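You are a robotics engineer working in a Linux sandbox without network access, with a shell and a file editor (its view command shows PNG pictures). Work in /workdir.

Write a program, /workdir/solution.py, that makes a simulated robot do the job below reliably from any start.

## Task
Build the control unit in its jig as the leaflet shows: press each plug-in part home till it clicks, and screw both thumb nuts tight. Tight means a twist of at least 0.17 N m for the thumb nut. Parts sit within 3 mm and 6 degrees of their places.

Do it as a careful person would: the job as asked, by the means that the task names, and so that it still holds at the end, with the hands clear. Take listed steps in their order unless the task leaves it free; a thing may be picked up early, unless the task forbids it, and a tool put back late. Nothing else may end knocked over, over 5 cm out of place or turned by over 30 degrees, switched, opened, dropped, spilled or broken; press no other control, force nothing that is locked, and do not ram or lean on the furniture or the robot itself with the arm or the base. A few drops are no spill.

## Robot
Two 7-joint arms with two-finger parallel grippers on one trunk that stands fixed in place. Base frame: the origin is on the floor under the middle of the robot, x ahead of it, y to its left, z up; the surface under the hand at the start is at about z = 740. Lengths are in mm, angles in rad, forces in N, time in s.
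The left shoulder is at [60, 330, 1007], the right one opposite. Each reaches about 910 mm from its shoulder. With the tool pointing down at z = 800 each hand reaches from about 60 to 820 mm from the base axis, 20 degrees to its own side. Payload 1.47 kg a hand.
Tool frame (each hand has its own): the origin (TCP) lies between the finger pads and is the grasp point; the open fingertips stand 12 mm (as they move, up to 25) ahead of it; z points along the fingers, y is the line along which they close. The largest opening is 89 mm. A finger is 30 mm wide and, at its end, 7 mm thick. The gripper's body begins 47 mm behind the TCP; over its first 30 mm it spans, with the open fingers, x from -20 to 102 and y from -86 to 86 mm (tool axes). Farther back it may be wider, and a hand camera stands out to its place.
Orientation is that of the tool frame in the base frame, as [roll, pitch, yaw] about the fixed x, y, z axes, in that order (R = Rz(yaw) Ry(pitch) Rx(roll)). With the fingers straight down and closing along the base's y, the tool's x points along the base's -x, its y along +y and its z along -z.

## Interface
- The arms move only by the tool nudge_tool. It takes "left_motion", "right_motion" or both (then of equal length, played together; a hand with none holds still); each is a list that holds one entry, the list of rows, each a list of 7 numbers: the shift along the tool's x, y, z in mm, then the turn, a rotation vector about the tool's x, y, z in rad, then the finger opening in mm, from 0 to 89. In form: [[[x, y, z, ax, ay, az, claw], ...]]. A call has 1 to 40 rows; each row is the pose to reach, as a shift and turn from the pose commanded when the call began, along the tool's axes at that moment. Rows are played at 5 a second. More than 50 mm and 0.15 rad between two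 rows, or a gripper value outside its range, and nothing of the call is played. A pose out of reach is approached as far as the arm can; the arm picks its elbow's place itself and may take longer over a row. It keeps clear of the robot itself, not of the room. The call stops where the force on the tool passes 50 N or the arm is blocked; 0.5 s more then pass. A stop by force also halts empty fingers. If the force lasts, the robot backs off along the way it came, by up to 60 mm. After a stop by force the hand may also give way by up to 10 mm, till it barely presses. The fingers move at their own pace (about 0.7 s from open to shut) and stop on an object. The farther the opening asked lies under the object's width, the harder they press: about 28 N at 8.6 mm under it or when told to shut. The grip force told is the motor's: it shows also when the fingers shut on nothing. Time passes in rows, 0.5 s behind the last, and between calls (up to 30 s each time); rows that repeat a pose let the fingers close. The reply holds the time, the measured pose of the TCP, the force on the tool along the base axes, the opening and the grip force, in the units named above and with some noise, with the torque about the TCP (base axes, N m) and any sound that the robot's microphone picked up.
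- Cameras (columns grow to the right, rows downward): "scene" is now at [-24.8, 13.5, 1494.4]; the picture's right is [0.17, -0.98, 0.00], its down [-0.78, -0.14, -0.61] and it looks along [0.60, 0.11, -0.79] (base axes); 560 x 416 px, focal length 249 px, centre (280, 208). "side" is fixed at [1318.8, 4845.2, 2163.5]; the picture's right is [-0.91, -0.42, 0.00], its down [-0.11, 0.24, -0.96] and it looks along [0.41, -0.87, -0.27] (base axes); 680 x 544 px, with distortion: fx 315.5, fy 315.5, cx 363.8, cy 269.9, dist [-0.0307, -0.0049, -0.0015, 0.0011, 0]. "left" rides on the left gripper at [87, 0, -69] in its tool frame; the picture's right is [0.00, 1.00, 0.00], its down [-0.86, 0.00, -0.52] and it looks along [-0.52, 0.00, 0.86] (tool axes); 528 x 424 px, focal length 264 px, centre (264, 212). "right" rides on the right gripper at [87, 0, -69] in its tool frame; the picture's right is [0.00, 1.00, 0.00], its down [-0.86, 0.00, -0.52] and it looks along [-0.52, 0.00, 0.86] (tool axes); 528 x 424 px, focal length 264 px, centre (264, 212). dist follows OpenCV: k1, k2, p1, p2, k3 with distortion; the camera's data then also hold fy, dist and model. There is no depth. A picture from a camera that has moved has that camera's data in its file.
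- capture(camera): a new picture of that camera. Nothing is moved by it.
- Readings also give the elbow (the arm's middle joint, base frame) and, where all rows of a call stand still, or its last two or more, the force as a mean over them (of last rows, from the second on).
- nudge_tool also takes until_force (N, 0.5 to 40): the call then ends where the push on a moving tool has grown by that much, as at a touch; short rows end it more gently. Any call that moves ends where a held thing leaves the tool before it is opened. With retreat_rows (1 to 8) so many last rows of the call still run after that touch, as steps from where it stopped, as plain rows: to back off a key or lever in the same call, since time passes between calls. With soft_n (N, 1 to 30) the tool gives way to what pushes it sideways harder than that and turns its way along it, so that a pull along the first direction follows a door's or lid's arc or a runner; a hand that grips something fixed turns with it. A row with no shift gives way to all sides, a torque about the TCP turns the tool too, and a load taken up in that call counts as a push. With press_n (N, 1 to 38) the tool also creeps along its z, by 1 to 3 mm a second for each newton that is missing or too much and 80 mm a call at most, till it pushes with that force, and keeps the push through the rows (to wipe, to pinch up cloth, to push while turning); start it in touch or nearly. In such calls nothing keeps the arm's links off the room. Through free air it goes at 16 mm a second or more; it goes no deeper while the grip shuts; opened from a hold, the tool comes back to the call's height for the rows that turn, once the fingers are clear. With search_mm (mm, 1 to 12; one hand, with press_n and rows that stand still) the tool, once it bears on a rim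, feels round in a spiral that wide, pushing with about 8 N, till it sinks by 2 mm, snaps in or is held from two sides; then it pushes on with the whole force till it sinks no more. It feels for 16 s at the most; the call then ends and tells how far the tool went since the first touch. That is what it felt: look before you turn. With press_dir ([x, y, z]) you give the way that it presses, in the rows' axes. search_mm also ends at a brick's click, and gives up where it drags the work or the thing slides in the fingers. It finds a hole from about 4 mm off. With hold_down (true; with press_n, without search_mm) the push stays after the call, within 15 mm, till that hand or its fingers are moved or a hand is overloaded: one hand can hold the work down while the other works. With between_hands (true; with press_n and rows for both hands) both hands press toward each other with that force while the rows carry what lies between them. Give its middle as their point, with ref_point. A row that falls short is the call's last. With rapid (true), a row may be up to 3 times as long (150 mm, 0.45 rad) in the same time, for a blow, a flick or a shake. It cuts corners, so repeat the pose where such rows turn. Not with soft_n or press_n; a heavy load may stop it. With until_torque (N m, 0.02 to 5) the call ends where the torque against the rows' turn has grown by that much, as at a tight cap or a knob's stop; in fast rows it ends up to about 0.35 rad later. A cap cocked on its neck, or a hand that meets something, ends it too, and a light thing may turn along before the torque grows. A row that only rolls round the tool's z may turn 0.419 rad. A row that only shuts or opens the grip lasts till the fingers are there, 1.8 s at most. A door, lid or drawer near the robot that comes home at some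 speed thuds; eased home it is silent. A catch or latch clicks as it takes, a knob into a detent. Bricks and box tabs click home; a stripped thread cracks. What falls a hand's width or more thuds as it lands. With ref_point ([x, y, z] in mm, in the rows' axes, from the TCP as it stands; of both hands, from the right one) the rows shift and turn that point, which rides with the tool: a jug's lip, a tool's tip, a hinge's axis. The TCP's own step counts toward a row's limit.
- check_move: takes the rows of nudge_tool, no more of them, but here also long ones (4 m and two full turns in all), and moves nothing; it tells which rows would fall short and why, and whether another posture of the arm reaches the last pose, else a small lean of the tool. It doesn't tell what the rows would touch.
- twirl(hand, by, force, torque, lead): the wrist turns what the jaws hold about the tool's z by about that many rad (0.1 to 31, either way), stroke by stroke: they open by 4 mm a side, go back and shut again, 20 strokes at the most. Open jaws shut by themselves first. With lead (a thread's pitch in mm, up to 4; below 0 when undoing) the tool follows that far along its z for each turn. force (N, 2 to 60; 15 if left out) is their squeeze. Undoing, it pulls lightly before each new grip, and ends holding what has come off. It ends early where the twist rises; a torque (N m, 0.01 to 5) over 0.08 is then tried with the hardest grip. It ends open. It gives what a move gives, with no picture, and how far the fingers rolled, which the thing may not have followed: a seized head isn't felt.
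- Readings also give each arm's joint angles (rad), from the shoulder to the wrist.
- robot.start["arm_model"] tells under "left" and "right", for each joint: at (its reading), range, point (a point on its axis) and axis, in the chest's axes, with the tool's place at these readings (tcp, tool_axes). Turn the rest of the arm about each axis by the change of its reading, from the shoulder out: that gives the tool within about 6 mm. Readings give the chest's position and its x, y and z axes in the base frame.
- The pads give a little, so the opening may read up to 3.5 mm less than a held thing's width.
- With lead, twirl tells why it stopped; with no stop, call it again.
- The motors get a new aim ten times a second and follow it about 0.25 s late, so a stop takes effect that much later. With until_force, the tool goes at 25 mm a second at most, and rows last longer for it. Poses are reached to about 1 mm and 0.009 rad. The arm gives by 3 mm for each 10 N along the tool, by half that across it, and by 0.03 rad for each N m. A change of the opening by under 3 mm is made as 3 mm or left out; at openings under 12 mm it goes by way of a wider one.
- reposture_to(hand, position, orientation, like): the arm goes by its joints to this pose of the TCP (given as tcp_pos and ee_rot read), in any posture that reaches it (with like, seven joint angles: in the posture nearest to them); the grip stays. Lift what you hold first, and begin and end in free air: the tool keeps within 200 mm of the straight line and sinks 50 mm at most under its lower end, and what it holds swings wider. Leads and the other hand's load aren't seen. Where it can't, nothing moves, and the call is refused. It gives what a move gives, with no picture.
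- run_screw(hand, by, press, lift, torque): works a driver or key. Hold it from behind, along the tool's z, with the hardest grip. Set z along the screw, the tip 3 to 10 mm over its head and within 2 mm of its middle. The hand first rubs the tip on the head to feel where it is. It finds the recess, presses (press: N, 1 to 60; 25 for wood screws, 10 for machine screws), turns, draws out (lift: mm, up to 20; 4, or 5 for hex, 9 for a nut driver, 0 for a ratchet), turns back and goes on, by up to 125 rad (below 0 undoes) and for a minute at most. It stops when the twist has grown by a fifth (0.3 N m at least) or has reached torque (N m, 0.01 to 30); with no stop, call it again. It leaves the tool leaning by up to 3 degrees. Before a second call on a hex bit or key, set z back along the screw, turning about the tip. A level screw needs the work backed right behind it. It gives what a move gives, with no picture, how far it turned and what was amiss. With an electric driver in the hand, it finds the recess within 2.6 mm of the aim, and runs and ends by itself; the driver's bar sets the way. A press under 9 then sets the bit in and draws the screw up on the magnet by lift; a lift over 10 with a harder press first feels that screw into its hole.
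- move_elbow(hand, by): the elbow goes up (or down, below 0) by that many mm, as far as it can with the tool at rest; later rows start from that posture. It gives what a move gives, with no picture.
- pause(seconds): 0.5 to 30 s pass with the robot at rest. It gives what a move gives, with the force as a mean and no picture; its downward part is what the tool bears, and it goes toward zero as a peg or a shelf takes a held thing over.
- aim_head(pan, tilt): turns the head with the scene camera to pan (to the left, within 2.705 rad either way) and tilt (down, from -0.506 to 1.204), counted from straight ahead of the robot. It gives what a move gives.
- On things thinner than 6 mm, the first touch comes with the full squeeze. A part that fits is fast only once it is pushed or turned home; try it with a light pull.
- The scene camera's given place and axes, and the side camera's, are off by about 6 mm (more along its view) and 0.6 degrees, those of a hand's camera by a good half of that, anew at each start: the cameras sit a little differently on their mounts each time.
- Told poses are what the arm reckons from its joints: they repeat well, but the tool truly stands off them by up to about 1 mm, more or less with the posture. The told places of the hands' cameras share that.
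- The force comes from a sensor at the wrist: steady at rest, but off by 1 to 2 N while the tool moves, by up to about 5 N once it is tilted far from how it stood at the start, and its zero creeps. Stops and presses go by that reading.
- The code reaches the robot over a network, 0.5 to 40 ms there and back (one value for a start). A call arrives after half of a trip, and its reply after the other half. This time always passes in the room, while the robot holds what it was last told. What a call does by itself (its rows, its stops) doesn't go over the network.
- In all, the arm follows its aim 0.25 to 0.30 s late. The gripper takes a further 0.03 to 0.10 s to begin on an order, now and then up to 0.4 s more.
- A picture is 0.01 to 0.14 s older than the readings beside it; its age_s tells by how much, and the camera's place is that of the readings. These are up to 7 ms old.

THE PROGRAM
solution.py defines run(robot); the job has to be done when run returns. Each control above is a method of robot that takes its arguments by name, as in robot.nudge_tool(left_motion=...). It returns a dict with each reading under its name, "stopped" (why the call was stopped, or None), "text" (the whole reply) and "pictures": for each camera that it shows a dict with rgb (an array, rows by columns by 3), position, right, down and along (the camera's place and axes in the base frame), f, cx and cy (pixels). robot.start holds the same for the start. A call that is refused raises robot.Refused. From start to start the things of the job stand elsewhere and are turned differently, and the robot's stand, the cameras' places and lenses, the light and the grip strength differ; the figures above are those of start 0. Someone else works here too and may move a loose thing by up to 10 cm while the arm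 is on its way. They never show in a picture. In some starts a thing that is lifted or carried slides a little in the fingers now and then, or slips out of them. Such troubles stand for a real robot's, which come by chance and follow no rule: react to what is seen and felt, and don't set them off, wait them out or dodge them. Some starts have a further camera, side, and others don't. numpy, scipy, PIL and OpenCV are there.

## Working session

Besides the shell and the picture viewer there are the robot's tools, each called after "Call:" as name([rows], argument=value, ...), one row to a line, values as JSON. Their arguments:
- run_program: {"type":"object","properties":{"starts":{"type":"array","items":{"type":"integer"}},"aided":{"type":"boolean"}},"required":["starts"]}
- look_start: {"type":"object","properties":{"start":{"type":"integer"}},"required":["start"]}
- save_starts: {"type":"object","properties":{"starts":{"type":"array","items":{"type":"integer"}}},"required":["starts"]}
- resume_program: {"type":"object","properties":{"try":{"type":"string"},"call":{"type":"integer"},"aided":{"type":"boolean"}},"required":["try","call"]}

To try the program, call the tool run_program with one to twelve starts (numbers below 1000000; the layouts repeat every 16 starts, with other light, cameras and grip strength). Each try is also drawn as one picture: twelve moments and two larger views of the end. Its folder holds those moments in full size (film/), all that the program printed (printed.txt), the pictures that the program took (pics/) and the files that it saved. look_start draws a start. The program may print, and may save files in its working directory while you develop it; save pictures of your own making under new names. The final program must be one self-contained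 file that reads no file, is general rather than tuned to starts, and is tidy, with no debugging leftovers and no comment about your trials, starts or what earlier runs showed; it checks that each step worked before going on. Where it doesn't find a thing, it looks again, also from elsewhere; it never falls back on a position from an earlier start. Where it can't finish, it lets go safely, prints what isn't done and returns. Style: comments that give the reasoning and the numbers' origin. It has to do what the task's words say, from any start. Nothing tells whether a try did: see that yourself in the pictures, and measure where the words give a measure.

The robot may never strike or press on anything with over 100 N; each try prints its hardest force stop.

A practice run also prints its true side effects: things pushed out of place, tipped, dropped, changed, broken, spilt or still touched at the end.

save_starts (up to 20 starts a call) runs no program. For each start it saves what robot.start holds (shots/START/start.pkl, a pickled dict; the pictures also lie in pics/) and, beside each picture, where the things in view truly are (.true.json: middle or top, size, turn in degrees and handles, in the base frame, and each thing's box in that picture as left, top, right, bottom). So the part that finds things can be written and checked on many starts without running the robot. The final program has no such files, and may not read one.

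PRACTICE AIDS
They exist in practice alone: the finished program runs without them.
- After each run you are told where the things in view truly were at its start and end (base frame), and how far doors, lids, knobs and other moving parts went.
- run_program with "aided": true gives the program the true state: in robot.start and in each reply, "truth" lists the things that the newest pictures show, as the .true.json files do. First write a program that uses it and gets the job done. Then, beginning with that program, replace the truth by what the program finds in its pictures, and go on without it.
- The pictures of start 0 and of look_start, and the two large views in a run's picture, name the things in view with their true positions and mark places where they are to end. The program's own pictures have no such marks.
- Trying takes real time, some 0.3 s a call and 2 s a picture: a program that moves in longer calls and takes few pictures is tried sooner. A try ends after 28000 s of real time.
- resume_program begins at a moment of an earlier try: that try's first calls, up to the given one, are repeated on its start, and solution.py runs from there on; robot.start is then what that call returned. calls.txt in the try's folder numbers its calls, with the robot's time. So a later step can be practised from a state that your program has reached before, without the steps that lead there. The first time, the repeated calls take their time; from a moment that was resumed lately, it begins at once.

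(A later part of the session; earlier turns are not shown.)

```bash
cd /workdir; wc -l src/*.py dev/*.py; ls runs | tail -30
```

```text
    10 src/00_head.py
   170 src/10_geom.py
   172 src/20_models.py
   209 src/30_vision.py
   281 src/35_find.py
   136 src/40_bench.py
   328 src/50_arm.py
   119 src/60_grasp.py
   357 src/70_job.py
    68 dev/ba.py
    30 dev/base0.py
    44 dev/big.py
    38 dev/collect.py
    17 dev/collect_head.py
    32 dev/det.py
    23 dev/det2.py
    34 dev/fing.py
    38 dev/kin0.py
    98 dev/lib.py
    15 dev/mont.py
    22 dev/plan.py
     7 dev/s_all.py
     7 dev/s_first.py
    27 dev/s_probe.py
    41 dev/small.py
    11 dev/stock.py
    11 dev/t1.py
    64 dev/tail_dev.py
    32 dev/tail_survey.py
     9 dev/truth_list.py
  2450 total
004_start16
004_start17
004_start18
005_start0
006_start0
007_start32
008_start33
008_start34
008_start35
008_start36
008_start37
008_start38
008_start39
008_start40
008_start41
008_start42
008_start43
008_start44
009_start45
009_start46
009_start47
010_start32
010_start34
011_start32
012_start34
012_start46
013_start34
013_start36
013_start39
013_start46
```

```bash
cd /workdir; cat src/00_head.py src/10_geom.py src/20_models.py
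```

```text
"""Build the control unit in its jig."""
import copy
import functools
import itertools

import cv2
import numpy as np
from scipy.spatial import ConvexHull
from scipy.spatial.transform import Rotation


# ---------------------------------------------------------------------------
# Geometry. Poses are 4 x 4 matrices; lengths are in mm, angles in rad.
# ---------------------------------------------------------------------------
X, Y, Z = np.eye(3)


def turn(rotvec):
    return cv2.Rodrigues(np.asarray(rotvec, float))[0]


def rotvec(R):
    return Rotation.from_matrix(R[:3, :3]).as_rotvec()


def pose(p=(0, 0, 0), R=np.eye(3)):
    T = np.eye(4)
    T[:3, :3], T[:3, 3] = R[:3, :3], p
    return T


def spin(vector):
    return pose(R=turn(vector))


def inv(T):
    return pose(-T[:3, :3].T @ T[:3, 3], T[:3, :3].T)


def at(T, points):
    return np.asarray(points, float) @ T[:3, :3].T + T[:3, 3]


def norm(v):
    return np.linalg.norm(v, axis=-1)


def unit(v):
    return v / np.maximum(norm(v), 1e-9)[..., None]


def heading(v):
    return np.arctan2(v[1], v[0])


def towards(yaw):
    return np.array([np.cos(yaw), np.sin(yaw), 0.0])


def wrap(angle):
    return (angle + np.pi) % (2 * np.pi) - np.pi


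def align(a, b):
    """The smallest rotation that takes direction a to direction b."""
    axis = np.cross(a, b)
    return turn(unit(axis) * np.arctan2(norm(axis), a @ b))


def about(point, R):
    return pose(point - R @ point, R)


def apart(A, B):
    """Distance and angle between two poses."""
    return norm(A[:3, 3] - B[:3, 3]), norm(rotvec(A[:3, :3].T @ B[:3, :3]))


def between(A, B, share):
    """The pose that lies this share of the straight way from A to B."""
    step = inv(A) @ B
    return A @ pose(step[:3, 3] * share, turn(rotvec(step) * share))


def frame(x, z):
    """The rotation with this z axis whose x axis lies nearest to x."""
    y = unit(np.cross(z, x))
    return np.c_[np.cross(y, unit(z)), y, unit(z)]


def down(yaw, pitch=0.0):
    """A tool that points down, its camera toward yaw, its fingers pitched that way."""
    return frame(towards(yaw), -Z) @ turn(pitch * Y)


def box(x, y, wide, deep, low, high, bevel=0.0):
    """Corners of an upright box with its middle over (x, y)."""
    half = np.array([wide, deep, high - low]) / 2
    insets = bevel * (1 - np.eye(3)) if bevel else np.zeros((1, 3))
    signs = np.array(list(itertools.product((-1, 1), repeat=3)))
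    return (signs[:, None] * (half - insets)).reshape(-1, 3) + [x, y, (low + high) / 2]


def rod(x, y, diameter, low, high, bevel=0.0, sides=16):
    """Corners of a prism that stands for an upright cylinder."""
    angle = np.arange(sides) * 2 * np.pi / sides
    grow = 2 / (1 + np.cos(np.pi / sides))        # the same mean radius as the circle
    rings = {(bevel, low), (0.0, low + bevel), (0.0, high - bevel), (bevel, high)}
    return np.vstack([np.c_[x + (diameter / 2 - inset) * grow * np.cos(angle),
                            y + (diameter / 2 - inset) * grow * np.sin(angle),
                            np.full(sides, z)] for inset, z in sorted(rings)])


class Shape:
    """A rigid body made of convex solids, each given as (colour, corners)."""

    def __init__(self, solids):
        self.colours = [colour for colour, _ in solids]
        self.corners = [corners for _, corners in solids]
        self.points = np.vstack(self.corners)
        self.low, self.high = self.points.min(0), self.points.max(0)
        self.middle = (self.low + self.high) / 2
        self.radius = norm(self.points - self.middle).max()
        self.centres = np.array([c.mean(0) for c in self.corners])
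        self.radii = np.array([norm(c - c.mean(0)).max() for c in self.corners])
        self.planes, edges, owners = [], [], []
        for index, corners in enumerate(self.corners):
            hull = ConvexHull(corners)
            faces = hull.equations
            first = (abs(faces[:, None] - faces).max(2) < 1e-5).argmax(1)
            self.planes.append(faces[np.unique(first)])
            for i, k in zip(*np.nonzero(first[:, None] < first[hull.neighbors])):
                a, b = corners[np.delete(hull.simplices[i], k)]
                edges.append((a, b, faces[i, :3], faces[hull.neighbors[i, k], :3]))
                owners.append(index)
        self.edges, self.owners = np.array(edges), np.array(owners)

    def skin(self):
        """Points all over the surface, too close for a finger to pass between."""
        points = []
        for corners in self.corners:
            spacing = np.clip(np.ptp(corners, axis=0).max() / 50, 2.5, 8)
            for triangle in corners[ConvexHull(corners).simplices]:
                count = int(norm(triangle - np.roll(triangle, 1, 0)).max() / spacing) + 1
                i, k = np.tril_indices(count + 1)
                points.append(np.c_[count - i, i - k, k] / count @ triangle)
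                cells = np.round(points[-1] / spacing * 1.5)
                points[-1] = points[-1][np.unique(cells, axis=0, return_index=True)[1]]
        return np.unique(np.vstack(points + [self.points]).round(2), axis=0)

    def cast(self, origin, rays):
        """First hit of each ray, in ray lengths, and the solid hit (-1: none)."""
        depth, solid = np.full(len(rays), np.inf), np.full(len(rays), -1)
        to = self.centres - origin
        near = (to ** 2).sum(1) - (unit(rays) @ to.T) ** 2 <= self.radii ** 2 + 1e-6
        for index in np.flatnonzero(near.any(0)):
            chosen, planes = np.flatnonzero(near[:, index]), self.planes[index]
            slope = planes[:, :3] @ rays[chosen].T + 1e-12
            cut = -(planes[:, :3] @ origin + planes[:, 3])[:, None] / slope
            enter = np.where(slope < 0, cut, 0).max(0)
            leave = np.where(slope > 0, cut, np.inf).min(0)
            hit = (enter < leave) & (enter < depth[chosen])
            depth[chosen[hit]], solid[chosen[hit]] = enter[hit], index
        return depth, solid

    def distance(self, points, limit):
        """How near the points come to the body (below 0: inside), up to limit."""
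        points = points[((points > self.low - limit) & (points < self.high + limit)).all(1)]
        if not len(points):
            return limit
        spread = ((points ** 2).sum(1)[:, None] - 2 * points @ self.centres.T
                  + (self.centres ** 2).sum(1))
        near = spread < (self.radii + limit) ** 2
        for index in np.flatnonzero(near.any(0)):
            planes = self.planes[index]
            heights = planes[:, :3] @ points[near[:, index]].T + planes[:, 3:]
            limit = min(limit, heights.max(0).min())
        return limit


# ---------------------------------------------------------------------------
# The gripper, in its tool frame.
# ---------------------------------------------------------------------------
CAMERA = pose([87, 0, -69], Rotation.from_euler("xyz", [-0.5435, 0, np.pi / 2]).as_matrix())


def tip(gap):
    """How far the fingertips stand ahead of the TCP; they swing on 55 mm links."""
    return np.sqrt(55 ** 2 - (gap / 2 - 9) ** 2) - 29.8


def finger_plate(y0, y1, width, back, front, corner):
    rim = [(side * (width / 2 - corner * (1 - np.cos(a))), front - corner * (1 - np.sin(a)))
           for side in (-1, 1) for a in (0, np.pi / 4, np.pi / 2)]
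    rim += [(-width / 2, back), (width / 2, back)]
    return np.array([(x, y, z) for x, z in rim for y in (y0, y1)])


@functools.lru_cache(64)
def fingers(gap):
    """Pad, plate and rib of both fingers, as measured in close pictures. They
    touch things 1.6 mm sooner than they seem to."""
    end, y = tip(gap) - 1.6, gap / 2 - 0.1
    layers = ((0, 1.9, 29.3, 1.0, 3), (1.9, 6.9, 31.4, 0, 3), (6.9, 13.9, 15, 8.1, 4.6))
    return Shape([("black", finger_plate(side * (y + inner), side * (y + outer), width,
                                         end - 44, end - short, corner))
                  for side in (-1, 1) for inner, outer, width, short, corner in layers])


@functools.lru_cache(64)
def knuckles(gap):
    """Blocks around all that lies between the fingers and the gripper's body."""
    return Shape([(None, box(0, 0, 36, 172, -80, -42))]
                 + [(None, np.vstack([box(0, side * (gap / 2 + 15), 33, 30, -47, tip(gap) - 37),
                                      box(0, side * 47, 36, 78, -80, -37)])) for side in (-1, 1)])


@functools.lru_cache(256)
def hand_hull(gap, with_fingers=True):
    """The room that the hand takes."""
    end = tip(gap)
    layers = [(33, 20, 38)] + [(31.4, 7, 0), (15, 14, 9)] * with_fingers
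    solids = [box(0, side * (gap + thick) / 2, width, thick, -47, end - short)
              for side in (-1, 1) for width, thick, short in layers]
    solids += [np.vstack([box(0, 0, 16, gap + 40, -47, end - 36),
                          box(0, 0, 36, 125 + gap / 2, -80, -45)]),
               np.vstack([box(0, 0, 40, 110, -50, -47), box(0, 0, 80, 130, -150, -85)]),
               box(61, 0, 82, 46, -100, -47),     # the camera and its bracket
               rod(0, 0, 100, -300, -150, sides=8)]
    return Shape([(None, corners) for corners in solids])


# ---------------------------------------------------------------------------
# The things of the job. All sizes were measured in calibrated pictures from
# several sides. The unit's frame has x to the right as seen from its labelled
# front, y to its back and z up.
# ---------------------------------------------------------------------------
SIDES = (-1, 1)
STUDS = [(-84, 5), (84, 5)]
RELAY_SOCKETS = [(-67.5, 48), (-22.5, 48), (22.5, 48), (67.5, 48)]
FUSE_SOCKETS = [(-77.8, -42.2), (-51.2, -42.2), (-24.6, -42.2), (2, -42.2)]
LINK_SOCKETS = [(40, -42.4), (76, -42.4)]
CAPACITOR_SOCKETS = [(-55.4, 2), (-27.6, 2)]
MODULE_SOCKET = (46, 2)
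TRANSFORMER = (2.4, 2)
CASE_FLOOR, POST_TOP, CASE_RIM, STUD_TOP = 12, 20, 26, 75

JIG = Shape(
    [("grey", box(0, 0, 252, 195.5, 0, 8)), ("grey", box(0, 0, 206, 150, 8, CASE_FLOOR)),
     ("label", box(0, -91, 68.5, 11.2, 7.5, 8.1))]
    + [("grey", box(s * 103.3, 0, 3, 154, 8, CASE_RIM)) for s in SIDES]
    + [("grey", box(0, s * 75.5, 209.6, 3, 8, CASE_RIM)) for s in SIDES]
    + [("post", rod(s * x, y, 14, CASE_FLOOR, POST_TOP)) for s in SIDES
       for x, y in ((88, 50), (88, -50), (30, 50), (30, -50), STUDS[1])]
    + [("steel", rod(x, y, 4.8, POST_TOP, STUD_TOP, 1, 8)) for x, y in STUDS]
    + [("black", box(s * 50, -82.5, 33.5, 11, 11.5, 25.3, 1)) for s in SIDES]
    + [("stop", box(s * 109.3, t * 70.5, 6.6, 30, 8, 16)) for s in SIDES for t in SIDES]
    + [("stop", box(s * 97.6, t * 82.2, 30, 6.6, 8, 16)) for s in SIDES for t in SIDES]
    + [("nest", box(s * 21.8, t * 12.8, 2, 10, CASE_FLOOR, 15)) for s in SIDES for t in SIDES]
    + [("nest", box(s * 17.8, t * 16.8, 10, 2, CASE_FLOOR, 15)) for s in SIDES for t in SIDES])

TRAY = Shape(
    [("grey", box(0, 0, 260, 240, 0, 6)), ("label", box(0, -111.5, 68.5, 11.2, 5.5, 6.1))]
    + [("holder", box(x, 29, 30, 30, 6, 17.3)) for x in (-90, -30, 30, 90)]
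    + [("holder", box(x, -30.5, 15.5, 33.3, 6, 16.3)) for x in (-100, -50)]
    + [("holder", box(x, -85, 7.4, 22.2, 6, 13.7)) for x in (-105, -65, -25, 15)]
    + [("holder", box(80, -85, 43.7, 9, 6, 13.7))]
    + [("holder", rod(x, 89, 4, 6, 20, sides=8)) for x in (-105, -65)])

# An A3 sheet that leans back; its frame lies in the middle of its lower edge.
SHEET = pose([0, 0, 4], turn(X * np.radians(60.5)))
LEAFLET = Shape([("grey", at(SHEET, box(0, 149.5, 420, 299, -2, 0)))])

BOARD = Shape(
    [("board", box(0, 0, 195.4, 137.4, 0, 2.2)),
     ("dark", box(*TRANSFORMER, 22.5, 22, 2.2, 21.5)),
     ("yellow", box(*TRANSFORMER, 24.2, 12.1, 3, 24.4)),
     ("dark", box(*MODULE_SOCKET, 43.6, 9.8, 2.2, 10.1))]
    + [("white", box(x, y, 29.7, 30.2, 2.2, 13.2)) for x, y in RELAY_SOCKETS]
    + [("white", rod(x, y, 23.8, 2.2, 10.2)) for x, y in CAPACITOR_SOCKETS]
    + [("dark", box(x, y, 7.4, 22.3, 2.2, 10.1)) for x, y in FUSE_SOCKETS]
    + [("dark", box(x, y, 15.7, 33.3, 2.2, 12)) for x, y in LINK_SOCKETS]
    + [("gold", rod(x, y, 9, 1.5, 2.25)) for x, y in STUDS])

COVER = Shape(
    [("black", box(0, 0, 209.6, 153.4, 0, 41.2)), ("black", box(0, 5, 80, 15, 41.2, 57.5)),
     ("white", box(0, -44, 90.3, 30.2, 40.5, 41.3)), ("yellow", box(0, -68, 180, 6.6, 40.5, 41.3))]
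    + [("hole", rod(x, y, 6.7, 40.5, 41.25)) for x, y in STUDS])

# How a small part can rest. Its frame lies in the middle of its top, z up.
UPRIGHT, X_UP, Y_UP, OVERTURNED = (turn(axis * np.pi / 2) for axis in (0 * X, -Y, X, 2 * X))


class Kind:
    """A sort of part. body is the box (x, y, height) that fingers may take it by,
    top the middle of that box's top, and bite how far down they take it to fit it.
    rests holds its usual ways to lie, rare the others."""

    def __init__(self, name, count, shape, body, bite, rests=(), rare=(), round_=False,
                 two_way=False, top=(0, 0, 0)):
        self.name, self.count, self.shape, self.bite = name, count, shape, bite
        self.body, self.top = np.array(body, float), np.array(top, float)
        self.rests, self.rare, self.round, self.two_way = list(rests), list(rare), round_, two_way
        self.colour, self.height = shape.colours[0], top[2] - shape.low[2]
        self.large = shape.radius > 100


def fuse(colour):
    solids = [(colour, box(0, 0, 4.9, 18.9, -2, 0, 0.4)),
              (colour, box(0, 0, 4.5, 18.6, -12.4, -1, 0.4))]
    solids += [("tin", box(0, s * 4.65, 0.8, 5.2, -19, -12.4, 0.3)) for s in SIDES]
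    return Kind(colour + " fuse", 1, Shape(solids), (4.8, 18.8, 12.4), 6.2,
                [X_UP], [UPRIGHT, Y_UP, OVERTURNED])


def relay(colour, count):
    solids = [(colour, box(0, 0, 27.8, 27.8, -25, 0, 1.6))]
    solids += [("yellow", box(s * 8.1, 0, 1.3, 18.4, -34.7, -25, 0.3)) for s in SIDES]
    return Kind(colour + " relay", count, Shape(solids), (28, 28, 25), 10,
                [X_UP, Y_UP], [UPRIGHT, OVERTURNED])


FUSES = [fuse(colour) for colour in ("yellow", "red", "green", "blue")]
RELAYS = BLACK_RELAY, ORANGE_RELAY = relay("black", 3), relay("orange", 1)
COPPER = Kind("copper block", 1, Shape([("orange", box(0, 0, 40, 30, -8, 0, 0.6))]),
              (40, 30, 8), 4.4, [UPRIGHT], [X_UP, Y_UP], two_way=True)
MODULE = Kind("logic module", 1,
              Shape([("purple", box(0, 0, 39.6, 9, -27, 0, 1.5)),
                     ("yellow", box(0, 0, 34, 1.6, -33.8, -27, 0.5)),
                     ("label", box(0, 0, 29.3, 9.1, -19.3, -4.7))]),
              (40, 9, 27), 13, [Y_UP], [UPRIGHT, X_UP, OVERTURNED])
CAPACITOR = Kind("capacitor", 2,
                 Shape([("blue", rod(0, 0, 17.6, -32, 0, 1)), ("tin", rod(0, 0, 14, -1, 0.1))]),
                 (18, 18, 32), 15, [X_UP, UPRIGHT], [OVERTURNED], round_=True)
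LINK = Kind("bus link", 2,
            Shape([("orange", box(0, 0, 8.4, 30.5, -12.1, -2.2, 0.5)),
                   ("white", box(0, 0, 12.1, 21, -13, 0, 1.5))]
                  + [("orange", box(0, s * 13.1, 6.5, 1.2, -21.9, -12.1, 0.3)) for s in SIDES]),
            (12, 30.5, 12.5), 6.2, [X_UP], [UPRIGHT, OVERTURNED, Y_UP])
SPACER = Kind("spacer", 2,
              Shape([("white", rod(0, 0, 14, -42, 0)), ("hole", rod(0, 0, 5.6, -42.05, 0.05))]),
              (14, 14, 42), 18, [UPRIGHT, X_UP], round_=True, two_way=True)
NUT = Kind("thumb nut", 2,
           Shape([("yellow", rod(0, 0, 24.4, -14, 0)), ("hole", rod(0, 0, 5, -14.05, 0.05))]),
           (24.4, 24.4, 14), 10, [UPRIGHT], [X_UP], round_=True, two_way=True)
PLUGS = [MODULE, *RELAYS, *FUSES, LINK]           # these latch; a capacitor just stands in its ring
KINDS = [MODULE, BLACK_RELAY, ORANGE_RELAY, COPPER, CAPACITOR, NUT, LINK, *FUSES, SPACER]

# The board is taken by its transformer, the cover by its handle.
POWER_BOARD = Kind("power board", 1, BOARD, (24, 24, 22), 18, top=(*TRANSFORMER, 24.4))
UNIT_COVER = Kind("cover", 1, COVER, (80, 15, 16), 13.5, top=(0, 5, 57.5))
```

```bash
cd /workdir; cat src/30_vision.py src/35_find.py
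```

```text
# ---------------------------------------------------------------------------
# Seeing: colours propose where a thing is, its edges say exactly where.
# ---------------------------------------------------------------------------
# Ranges of hue (degrees), saturation and brightness (the mat's is 1) of the
# materials, once a picture is balanced on the mat.
COLOURS = {
    "mat": ((190, 214), (0.2, 0.8), (0.25, 2)),
    "blue": ((216, 239), (0.45, 2), (0.18, 9)),
    "purple": ((242, 280), (0.33, 2), (0.2, 9)),
    "red": ((-18, 9), (0.42, 2), (0.2, 9)),
    "orange": ((10, 32), (0.33, 2), (0.12, 9)),
    "yellow": ((33, 70), (0.32, 2), (0.12, 9)),
    "green": ((110, 143), (0.45, 2), (0.3, 9)),
    "board": ((130, 170), (0.2, 2), (0.15, 9)),
    "black": (None, (-1, 0.5), (-1, 0.46)),
    "hole": (None, (-1, 2), (-1, 0.6)),
    "white": (None, (-1, 0.24), (0.6, 9)),
    "grey": (None, (-1, 0.2), (0.4, 9)),
}
MAT_RGB = np.array([0.52, 0.78, 1.0])


def sample(image, pixels):
    flat = pixels.reshape(len(pixels), -1, 2).astype(np.float32)
    values = cv2.remap(image, flat, None, cv2.INTER_LINEAR, borderMode=cv2.BORDER_REPLICATE)
    return values.reshape(pixels.shape[:-1] + image.shape[2:])


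def balance(views):
    """The gains that give the blue mat its standard colour in these views."""
    few = np.vstack([cv2.blur(view.raw, (3, 3))[::4, ::4] for view in views]).astype(np.float32)
    hue, sat, val = cv2.split(cv2.cvtColor(few, cv2.COLOR_RGB2HSV))
    mat = few[(abs(hue - 205) < 20) & (sat > 0.25) & (sat < 0.8) & (val > 50)]
    return MAT_RGB / np.median(mat[mat[:, 2] >= np.percentile(mat[:, 2], 30)], 0)


class View:
    """One picture, its camera's pose, and the bodies that hide parts of it."""

    def __init__(self, picture, T, blockers=(), gain=np.full(3, 1 / 160)):
        self.picture, self.T, self.blockers, self.gain = picture, T, list(blockers), gain
        self.raw, self.f = picture["rgb"], picture["f"]
        self.centre = np.array([picture["cx"], picture["cy"]]) - 0.5
        self.size = np.array(self.raw.shape[1::-1])
        self.maps = {}

    @property
    def rgb(self):
        if "rgb" not in self.maps:
            self.maps["rgb"] = cv2.GaussianBlur((self.raw * self.gain).astype(np.float32), (0, 0), 0.6)
        return self.maps["rgb"]

    @property
    def edges(self):
        """Per pixel: 0 where the picture is even or only grainy, 1 at a clear edge."""
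        if "edges" not in self.maps:
            slope = norm(np.dstack(np.gradient(cv2.GaussianBlur(self.rgb, (0, 0), 0.6), axis=(0, 1))))
            self.maps["edges"] = np.clip((slope - 0.025) / 0.07, 0, 1)
        return self.maps["edges"]

    def odds(self, colour):
        """Per pixel: +1 well inside the colour's ranges, -1 well outside."""
        if colour not in self.maps:
            hue, sat, val = cv2.split(cv2.cvtColor(self.rgb, cv2.COLOR_RGB2HSV))
            sat = sat * val / (val + 0.04)        # grain makes dark pixels look tinted
            hues, sats, vals = COLOURS[colour]
            inside = [(sat - sats[0]) / 0.08, (sats[1] - sat) / 0.08,
                      (val - vals[0]) / 0.07, (vals[1] - val) / 0.07]
            if hues:
                off = abs((hue - sum(hues) / 2 + 180) % 360 - 180)
                inside.append(((hues[1] - hues[0]) / 2 - off) / 3)
            self.maps[colour] = np.clip(np.min(inside, 0), -1, 1)
        return self.maps[colour]

    def moved(self, motion):
        """The same view, carried along with all that it shows."""
        other = copy.copy(self)
        other.T = motion @ self.T
        other.blockers = [(shape, motion @ T) for shape, T in self.blockers]
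        return other

    def remounted(self, change, gain):
        """The same picture, taken by a camera that sits and sees a little differently."""
        return View(self.picture, self.T @ change, self.blockers, gain)

    def behind(self, bodies):
        """The same view, with more bodies that hide parts of it."""
        other = copy.copy(self)
        other.blockers = self.blockers + list(bodies)
        return other

    def pixels(self, points):
        local = (points - self.T[:3, 3]) @ self.T[:3, :3]
        return local[..., :2] / np.maximum(local[..., 2:], 1.0) * self.f + self.centre

    def rays(self, pixels):
        flat = (np.asarray(pixels, float) - self.centre) / self.f
        return flat @ self.T[:3, :2].T + self.T[:3, 2]

    def ground(self, pixels, z):
        rays = self.rays(pixels)
        return self.T[:3, 3] + rays * (z - self.T[2, 3]) / np.minimum(rays[..., 2:], -1e-3)

    def sees(self, points, border=3):
        pixels = self.pixels(points)
        seen = ((pixels > border) & (pixels < self.size - 1 - border)).all(1)
        for shape, T in self.blockers:
            eye = at(inv(T), self.T[:3, 3])
            seen &= shape.cast(eye, at(inv(T), points) - eye)[0] > 0.997
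        return seen


def outline(shape, T, view, spacing=2.5, creases=False):
    """Visible points on a body's contours: place, outward normal in the
    picture, and the solid they belong to."""
    eye = at(inv(T), view.T[:3, 3])
    a, b, left, right = shape.edges.transpose(1, 0, 2)
    facing = [(side * (eye - a)).sum(1) > 0 for side in (left, right)]
    contour = facing[0] != facing[1]
    wanted = contour | (creases & facing[0] & ((left * right).sum(1) < 0.5))
    length = np.minimum(norm(view.pixels(at(T, b)) - view.pixels(at(T, a))), 600) * wanted
    ends = np.cumsum(length)
    marks = np.arange(spacing / 2, ends[-1], spacing)
    edge = np.searchsorted(ends, marks)
    along = (b - a)[edge]
    local = b[edge] - along * ((ends[edge] - marks) / length[edge])[:, None]
    ray = local - eye
    out = unit(np.cross(along, ray))
    out *= np.sign((out * (left + right)[edge]).sum(1))[:, None]
    out *= norm(ray)[:, None] / view.f            # about one pixel
    count = len(local)
    depth, solid = shape.cast(eye, np.vstack([ray + 0.05 * out, ray + 1.2 * out]))
    colours = np.array(shape.colours + ["air"])
    owner = shape.owners[edge]
    keep = depth[:count] > 0.997
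    keep &= ~contour[edge] | (colours[solid[count:]] != colours[owner]) | creases
    points, out = at(T, local[keep]), out[keep] @ T[:3, :3].T
    seen = view.sees(np.vstack([points - 1.5 * out, points + 1.5 * out])).reshape(2, -1).all(0)
    normals = unit(out[seen] @ view.T[:3, :2])
    return points[seen], normals, np.where(contour[edge], owner, -1)[keep][seen]


def find_edges(view, pixels, normals, colours, reach):
    """Search along the normals for the likeliest step of colour. Returns its
    offset in pixels and a weight from 0 (nothing there) to 1."""
    steps = np.arange(-reach - 1.5, reach + 1.6, 0.5)
    line = pixels[:, None] + steps[:, None] * normals[:, None]
    side = (normals[:, ::-1] * [1, -1])[:, None]
    profile = sum(sample(view.rgb, line + k * side) for k in (-1, 0, 1)) / 3
    slope = norm(profile[:, 2:] - profile[:, :-2])
    before, peak, after = slope[:, :-2], slope[:, 1:-1], slope[:, 2:]
    steps = steps[2:-2]
    strength = peak / (peak + 0.07)               # 0.07 a pixel: a faint but true edge
    score = np.log(peak + 0.02) - 0.8 * (steps / reach) ** 2
    for colour in set(colours) & set(COLOURS):
        # The body's own colour should end at the step.
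        own = colours == colour
        score[own] += 0.25 * np.cumsum(sample(view.odds(colour), line[own]), 1)[:, 2:-2]
    crest = (peak >= before) & (peak > after)
    best = (np.arange(len(pixels)), np.where(crest, score, -99).argmax(1))
    bend = np.maximum(2 * peak - before - after, 1e-6)[best]
    offset = steps[best[1]] + np.clip(0.25 * (after - before)[best] / bend, -0.25, 0.25)
    return offset, strength[best] ** 2 * crest[best]


def edge_rows(shape, T, view, pivot, reach, spacing, creases):
    """For each contour point: how it moves in the picture as the body shifts and
    turns about pivot, how far off the edge lies, and how clear that edge is."""
    points, normals, owners = outline(shape, T, view, spacing, creases)
    if not len(points):
        return np.zeros((0, 6)), np.zeros(0), np.zeros(0)
    pixels = view.pixels(points)
    colours = np.array(shape.colours + ["crease"])[owners]
    offsets, weights = find_edges(view, pixels, normals, colours, reach)
    shift = np.stack([((view.pixels(points + 0.01 * axis) - pixels) * normals).sum(1) * 100
                      for axis in (X, Y, Z)], 1)
    return np.c_[shift, np.cross(points - pivot, shift)], offsets, weights


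def robust_step(rows, reach, slack, moved):
    """Least squares that sheds stray edges. Also returns the support: the share
    of the contour that then lies on a clear edge."""
    slopes, offsets, weights = (np.concatenate(column) for column in zip(*rows))
    stiffness, step = np.diag(1 / np.square(slack)), np.zeros(len(slack))
    if len(offsets) < 8:
        return step, 0.0
    for scale in np.geomspace(reach, max(0.2 * reach, 0.45), 4):
        trust = weights / (1 + ((offsets - slopes @ step) / scale) ** 2) ** 2
        normal = slopes.T @ (slopes * trust[:, None]) + stiffness
        step = np.linalg.solve(normal, slopes.T @ (trust * offsets) - stiffness @ moved)
    return step, np.mean(weights * np.exp(-((offsets - slopes @ step) / 0.8) ** 2))


class Fit:
    """The pose that lays a body's contours on the edges in the views.

    slack holds how far the pose may be off along and about the axes of the
    views' frame; reaches is the search range (pixels) of each round."""

    def __init__(self, shape, T, views, slack, reaches=(4, 3, 2, 1.5), spacing=2.5,
                 creases=False):
        self.T, moved = T, np.zeros(6)
        for reach in reaches:
            pivot = at(self.T, shape.middle)
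            rows = [edge_rows(shape, self.T, view, pivot, reach, spacing, creases) for view in views]
            step, self.support = robust_step(rows, reach, slack, moved)
            moved += step
            self.T = pose(step[:3]) @ about(pivot, turn(step[3:])) @ self.T

class Plan:
    """A grid over the bench, on which the views are laid together."""

    def __init__(self, low, high, cell):
        axes = [np.arange(a, b, cell) for a, b in zip(low[:2], high[:2])]
        self.cell, self.xy = cell, np.stack(np.meshgrid(*axes, indexing="ij"), -1)

    def points(self, z):
        return np.dstack([self.xy, np.broadcast_to(z, self.xy.shape[:2])])

    def holds(self, point):
        return bool(((point[:2] >= self.xy[0, 0]) & (point[:2] <= self.xy[-1, -1])).all())

    def blend(self, views, z, image_of, hidden=()):
        """The mean over the views of image_of(view) at height z, 0 where unseen.
        Steep views count most. hidden lists the corners of solids to leave out."""
        points, total, weight = self.points(z), 0.0, 1e-2
        for view in views:
            free = np.zeros(view.size[::-1], np.float32)
            free[2:-2, 2:-2] = 1
            own = [at(T, corners) for shape, T in view.blockers for corners in shape.corners]
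            for corners in own + list(hidden):
                pixels = np.clip(view.pixels(corners), -20000, 20000).astype(np.int32)
                cv2.fillConvexPoly(free, cv2.convexHull(pixels), 0)
            pixels, steep = view.pixels(points), unit(view.T[:3, 3] - points)[..., 2]
            share = sample(cv2.erode(free, np.ones((7, 7))), pixels) * steep ** 6
            total = total + share * sample(image_of(view), pixels)
            weight = weight + share
        return (total / weight).astype(np.float32)

    def colour(self, views, z, colour):
        return self.blend(views, z, lambda view: view.odds(colour))

    def blur(self, values, width):
        return cv2.GaussianBlur(values, (0, 0), width / self.cell)

    def peaks(self, values, least, spacing):
        """Places of the local maxima, highest first."""
        values, found = np.where(values < cv2.dilate(values, np.ones((3, 3))), least, values), []
        while values.max() > least and len(found) < 30:
            found.append(self.xy[np.unravel_index(values.argmax(), values.shape)])
            values[norm(self.xy - found[-1]) < spacing] = least
        return found


def best_views(views, point, count, border=25):
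    seeing = [view for view in views if view.sees(np.array([point]), border)[0]]
    return sorted(seeing, key=lambda view: norm(view.T[:3, 3] - point))[:count]


FLAT_SLACK = (5, 5, 1, 0.001, 0.001, 0.05)


def find_large(shape, views, plan, table, height, yaws):
    """Match the top view of a large thing, with mat around it, against the
    plan; its edges then decide between the best matches."""
    half = int(shape.radius / plan.cell) + 5
    grid = Plan([-half * plan.cell] * 2, [(half + 0.5) * plan.cell] * 2, plan.cell).points(0)
    colours = sorted(set(shape.colours) & set(COLOURS))
    maps = {colour: np.pad(plan.colour(views, table + height, colour), half)
            for colour in colours + ["mat"]}
    matches = []
    for yaw in yaws:
        solid = shape.cast(1e5 * Z, grid.reshape(-1, 3) @ turn(yaw * Z) - 1e5 * Z)[1]
        labels = np.array(shape.colours + ["air"])[solid].reshape(grid.shape[:2])
        body = (labels != "air").astype(np.uint8)
        labels[cv2.dilate(body, np.ones((9, 9))) > body] = "mat"
        score = sum(cv2.matchTemplate(maps[c], (labels == c).astype(np.float32), cv2.TM_CCORR)
                    / np.sqrt((labels == c).sum() + 1) for c in maps)
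        matches += [(score[tuple(np.round((xy - plan.xy[0, 0]) / plan.cell).astype(int))],
                     pose([*xy, table], turn(yaw * Z)))
                    for xy in plan.peaks(score, score.max() * 0.7, 100)[:2]]
    fits = []
    for T in distinct(matches, 4, 40, 0.5):
        chosen = best_views(views, at(T, shape.middle), 5)
        if chosen:
            fits.append(Fit(shape, T, chosen, FLAT_SLACK, (9, 6, 4, 2, 1.5), 6, True))
    return max(fits, key=lambda fit: fit.support, default=None)


def find_leaflet(views, plan, table):
    """The leaflet is paper up to its lower and side edges, with mat seen beyond them."""
    def border(inset):
        foot = [(x, inset, 0) for x in np.linspace(-200, 200, 14)]
        return at(SHEET, foot + [(s * (210 - inset), y, 0) for s in SIDES for y in range(10, 130, 20)])

    matches = []
    for yaw in np.radians(np.arange(-126, -53, 3)):
        R, score = turn(yaw * Z), 0.0
        for view, (inset, colour) in itertools.product(views, ((5, "grey"), (-8, "mat"))):
            pixels = view.pixels(plan.points(table)[:, :, None] + border(inset) @ R.T)
            inside = ((pixels > 0) & (pixels < view.size)).all(-1)
            score = score + (sample(view.odds(colour), pixels) * inside).sum(-1)
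        matches += [(score.max(), pose([*xy, table], R)) for xy in plan.peaks(score, 0, 1000)]
    fits = [Fit(LEAFLET, T, views, FLAT_SLACK, (9, 6, 4, 2, 1.5), 6)
            for T in distinct(matches, 3, 10, 0.04)]
    return max(fits, key=lambda fit: fit.support, default=None)


def distinct(matches, count, distance, angle):
    """The poses of the best (score, pose) matches that differ from each other."""
    kept = []
    for _, T in sorted(matches, key=lambda match: -match[0]):
        if all(np.greater(apart(T, other), (distance, angle)).any() for other in kept):
            kept.append(T)
        if len(kept) == count:
            break
    return kept


def paint(shape, T, view, pixels):
    """The colour that the body shows at each of a grid of pixels."""
    solid = shape.cast(at(inv(T), view.T[:3, 3]), view.rays(pixels.reshape(-1, 2)) @ T[:3, :3])[1]
    return np.array(shape.colours + ["air"])[solid].reshape(pixels.shape[:2])


class Patch:
    """A square of one view around a small part, about 28 cells to the part."""

    def __init__(self, shape, middle, view, span=0.0):
        self.shape, self.view, self.half = shape, view, 17
        self.centre = view.pixels(middle)
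        across = unit(np.cross(middle - view.T[:3, 3], view.T[:3, :2].T))
        self.step = norm(view.pixels(middle + shape.radius * across) - self.centre).max() / 14
        self.extra = int(np.ceil(1.5 * span * 14 / shape.radius))
        wide = self._grid(self.half + self.extra)
        along = unit(view.rays(wide.reshape(-1, 2))) * norm(middle - view.T[:3, 3])
        self.seen = view.sees(view.T[:3, 3] + along).reshape(wide.shape[:2])
        self.odds = {colour: sample(view.odds(colour), wide) * self.seen
                     for colour in set(shape.colours) & set(COLOURS)}
        if "white" in self.odds:                  # on the pale tray, white proves nothing
            border = np.r_[self.odds["white"][[0, -1]].ravel(), self.odds["white"][:, [0, -1]].ravel()]
            self.odds["white"] = np.minimum(self.odds["white"], 1 - np.mean(border > 0)).astype(np.float32)
        self.edges = sample(view.edges, wide) * self.seen

    def _grid(self, half):
        steps = np.arange(-half, half + 1) * self.step
        return self.centre + np.stack(np.meshgrid(steps, steps), -1)

    def match(self, T, edge_weight=1.0):
        """For each shift, the cells that have the part's colours less those
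        that haven't, and the part's area. Its main colour should also stop
        at its outline and at its labels and bare metal."""
        labels = paint(self.shape, T, self.view, self._grid(self.half))
        known, body = np.isin(labels, list(self.odds)), (labels != "air").astype(np.uint8)
        rim = (cv2.dilate(body, np.ones((5, 5))) > 0) & ~known
        masks = [(odds, labels == colour) for colour, odds in self.odds.items()]
        masks.append((-np.maximum(self.odds[self.shape.colours[0]], 0), rim))
        main = (labels == self.shape.colours[0]).astype(np.uint8)
        masks.append((self.edges, cv2.morphologyEx(main, cv2.MORPH_GRADIENT, np.ones((3, 3)))
                      * edge_weight / 2))
        return sum(cv2.matchTemplate(odds, mask.astype(np.float32), cv2.TM_CCORR)
                   for odds, mask in masks), known.sum()

    def shifts(self, points):
        return (self.view.pixels(points) - self.centre) / self.step + self.extra


LOOSE_SLACK, NO_SLACK = (3, 3, 2, 0.15, 0.15, 0.2), (1e-5,) * 6


class Part:
    """A part of some kind at pose T, and how sure that is."""

    def __init__(self, kind, T, rating=1.0):
        self.kind, self.T, self.rating, self.middle = kind, T, rating, at(T, kind.shape.middle)

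    def overlaps(self, other):
        """Whether the two claim the same place, as seen from above."""
        level = pose(Z * (self.middle[2] - other.middle[2]))
        step = inv(self.T) @ level @ other.T
        ours, theirs = self.kind.shape, other.kind.shape
        return norm(self.middle - other.middle) < 45 and any(
            ((points > shape.low) & (points < shape.high)).all(1).mean() > 0.15
            for shape, points in ((ours, at(step, theirs.skin)), (theirs, at(inv(step), ours.skin))))


class Sighting(Part):
    """A fit of a part, rated by its edges and, if it is small, by its colours."""

    def __init__(self, kind, T, views, slack=LOOSE_SLACK, reaches=(4, 3, 2, 1.5), creases=False):
        fit = Fit(kind.shape, T, views, slack, reaches, 5 if kind.large else 2, creases or kind.large)
        super().__init__(kind, fit.T, 2 * fit.support)
        if not kind.large:
            matches = [Patch(kind.shape, self.middle, view).match(self.T, 0) for view in views]
            colour = sum(score[0, 0] for score, _ in matches) / max(sum(a for _, a in matches), 1)
            self.rating = fit.support + 0.5 * colour


def orientations(kind, rest):
    standing = abs(rest[2, 2]) > 0.5
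    full = 1 if standing and kind.round else 180 if standing or kind.two_way else 360
    return [turn(yaw * Z) @ rest for yaw in np.radians(np.arange(0, full, 15))]


def match_poses(kind, rotations, middle, floor, views, span):
    """The best place within span of middle for each rotation, as (score, pose)."""
    shape = kind.shape
    patches = [Patch(shape, middle, view, span + 6) for view in views]
    steps = np.linspace(-span, span, 2 * int(span / 1.2) + 1)
    offsets = np.stack(np.meshgrid(steps, steps, [0, 3, 6, 10]), -1).reshape(len(steps), -1, 3)
    matches = []
    for R in rotations:
        resting = floor - ((shape.points - shape.middle) @ R[2]).min()
        places = offsets + [middle[0], middle[1], resting]
        score = -offsets[..., 2] * len(views)     # most parts lie on the floor
        for patch in patches:
            score = score + sample(patch.match(pose(middle - R @ shape.middle, R))[0],
                                   patch.shifts(places))
        best = np.unravel_index(score.argmax(), score.shape)
        matches.append((score[best], pose(places[best] - R @ shape.middle, R)))
    return matches


def settled(kind, T, floor):
    """The pose nearest to T in which the part lies flat on the floor."""
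    R = T[:3, :3]
    up = max(np.r_[R.T, -R.T], key=lambda axis: axis[2])
    if kind.round:
        up = R[:, 2] * np.sign(R[2, 2]) if abs(R[2, 2]) > 0.7 else unit(Z - R[2, 2] * R[:, 2])
    T = about(at(T, kind.shape.middle), align(up, Z)) @ T
    return pose(Z * (floor - at(T, kind.shape.points)[:, 2].min())) @ T


def best_of(sightings):
    return max(sightings, key=lambda sighting: sighting.rating)


def reversed_ends(kind, T):
    return T @ about(-Z * kind.body[2] / 2, turn(np.pi * X))


def disc_on_top(T, views):
    """Whether a capacitor at pose T has its silver disc at the top, its blue end at the
    bottom. Blue counts double, because a gleam can make the blue end look silvery."""
    votes = 0.0
    for view, (sign, z) in itertools.product(views, ((1, 0), (-1, -CAPACITOR.height))):
        points = at(T, rod(0, 0, 7, z, z))
        facing = sign * unit(view.T[:3, 3] - points[0]) @ T[:3, 2]
        blue = np.mean(sample(view.odds("blue"), view.pixels(points)) * view.sees(points))
        votes -= sign * max(facing - 0.1, 0) * max(blue, 2 * blue)
    return votes >= 0


def settle_on(part, floors, views):
    """Fit a part anew. Its ends, or a relay's sides, may look much alike, so each
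    is tried; and it lies flat unless it clearly leans and has something to lean on."""
    kind, found = part.kind, []
    swaps = [0 * X] + [np.pi * X] * (not kind.two_way) + [np.pi / 2 * Z] * (kind in RELAYS)
    for swap in swaps:
        T = part.T @ about(-Z * kind.body[2] / 2, turn(swap))
        leaning = Sighting(kind, T, views, reaches=(3, 2, 1.5))
        leaning.rating -= 0.05 if np.ptp(floors) > 2 else 0.2
        lowest = at(leaning.T, kind.shape.points)[:, 2].min()
        flat = settled(kind, leaning.T, floors[abs(floors - lowest).argmin()])
        found += [leaning, Sighting(kind, flat, views, (3, 3, 0.3, 0.001, 0.001, 0.2), (3, 2, 1.5))]
    best = best_of(found)
    if kind is CAPACITOR and not disc_on_top(best.T, views):
        best.T = reversed_ends(kind, best.T)
    return best


def sight(kind, xy, floors, views, span=10):
    """The likeliest pose of a part of this kind near xy, however it lies.
    floors holds the heights of what is under that place."""
    floor = np.percentile(floors, 25)
    middle, found = np.array([*xy[:2], floor + kind.body.min() / 2]), []
    for rest in kind.rests + kind.rare:
        usual = any(rest is other for other in kind.rests)
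        matches = match_poses(kind, orientations(kind, rest), middle, floor, views, span)
        found.append(best_of(Sighting(kind, T, views) for T in distinct(matches, 1 + 2 * usual, 8, 0.4)))
        found[-1].rating -= 0.06 * (not usual)
    best = best_of(found)
    if best.rating < 0.2:
        return best
    if np.ptp(floors) > 2:
        leans = [turn(0.4 * towards(yaw)) @ best.T[:3, :3] for yaw in np.arange(8) * np.pi / 4]
        rivals = distinct(match_poses(kind, leans, best.middle, floor, views, 4), 3, 8, 0.4)
        best = best_of([best] + [Sighting(kind, T, views) for T in rivals])
    return settle_on(best, floors, views)
```

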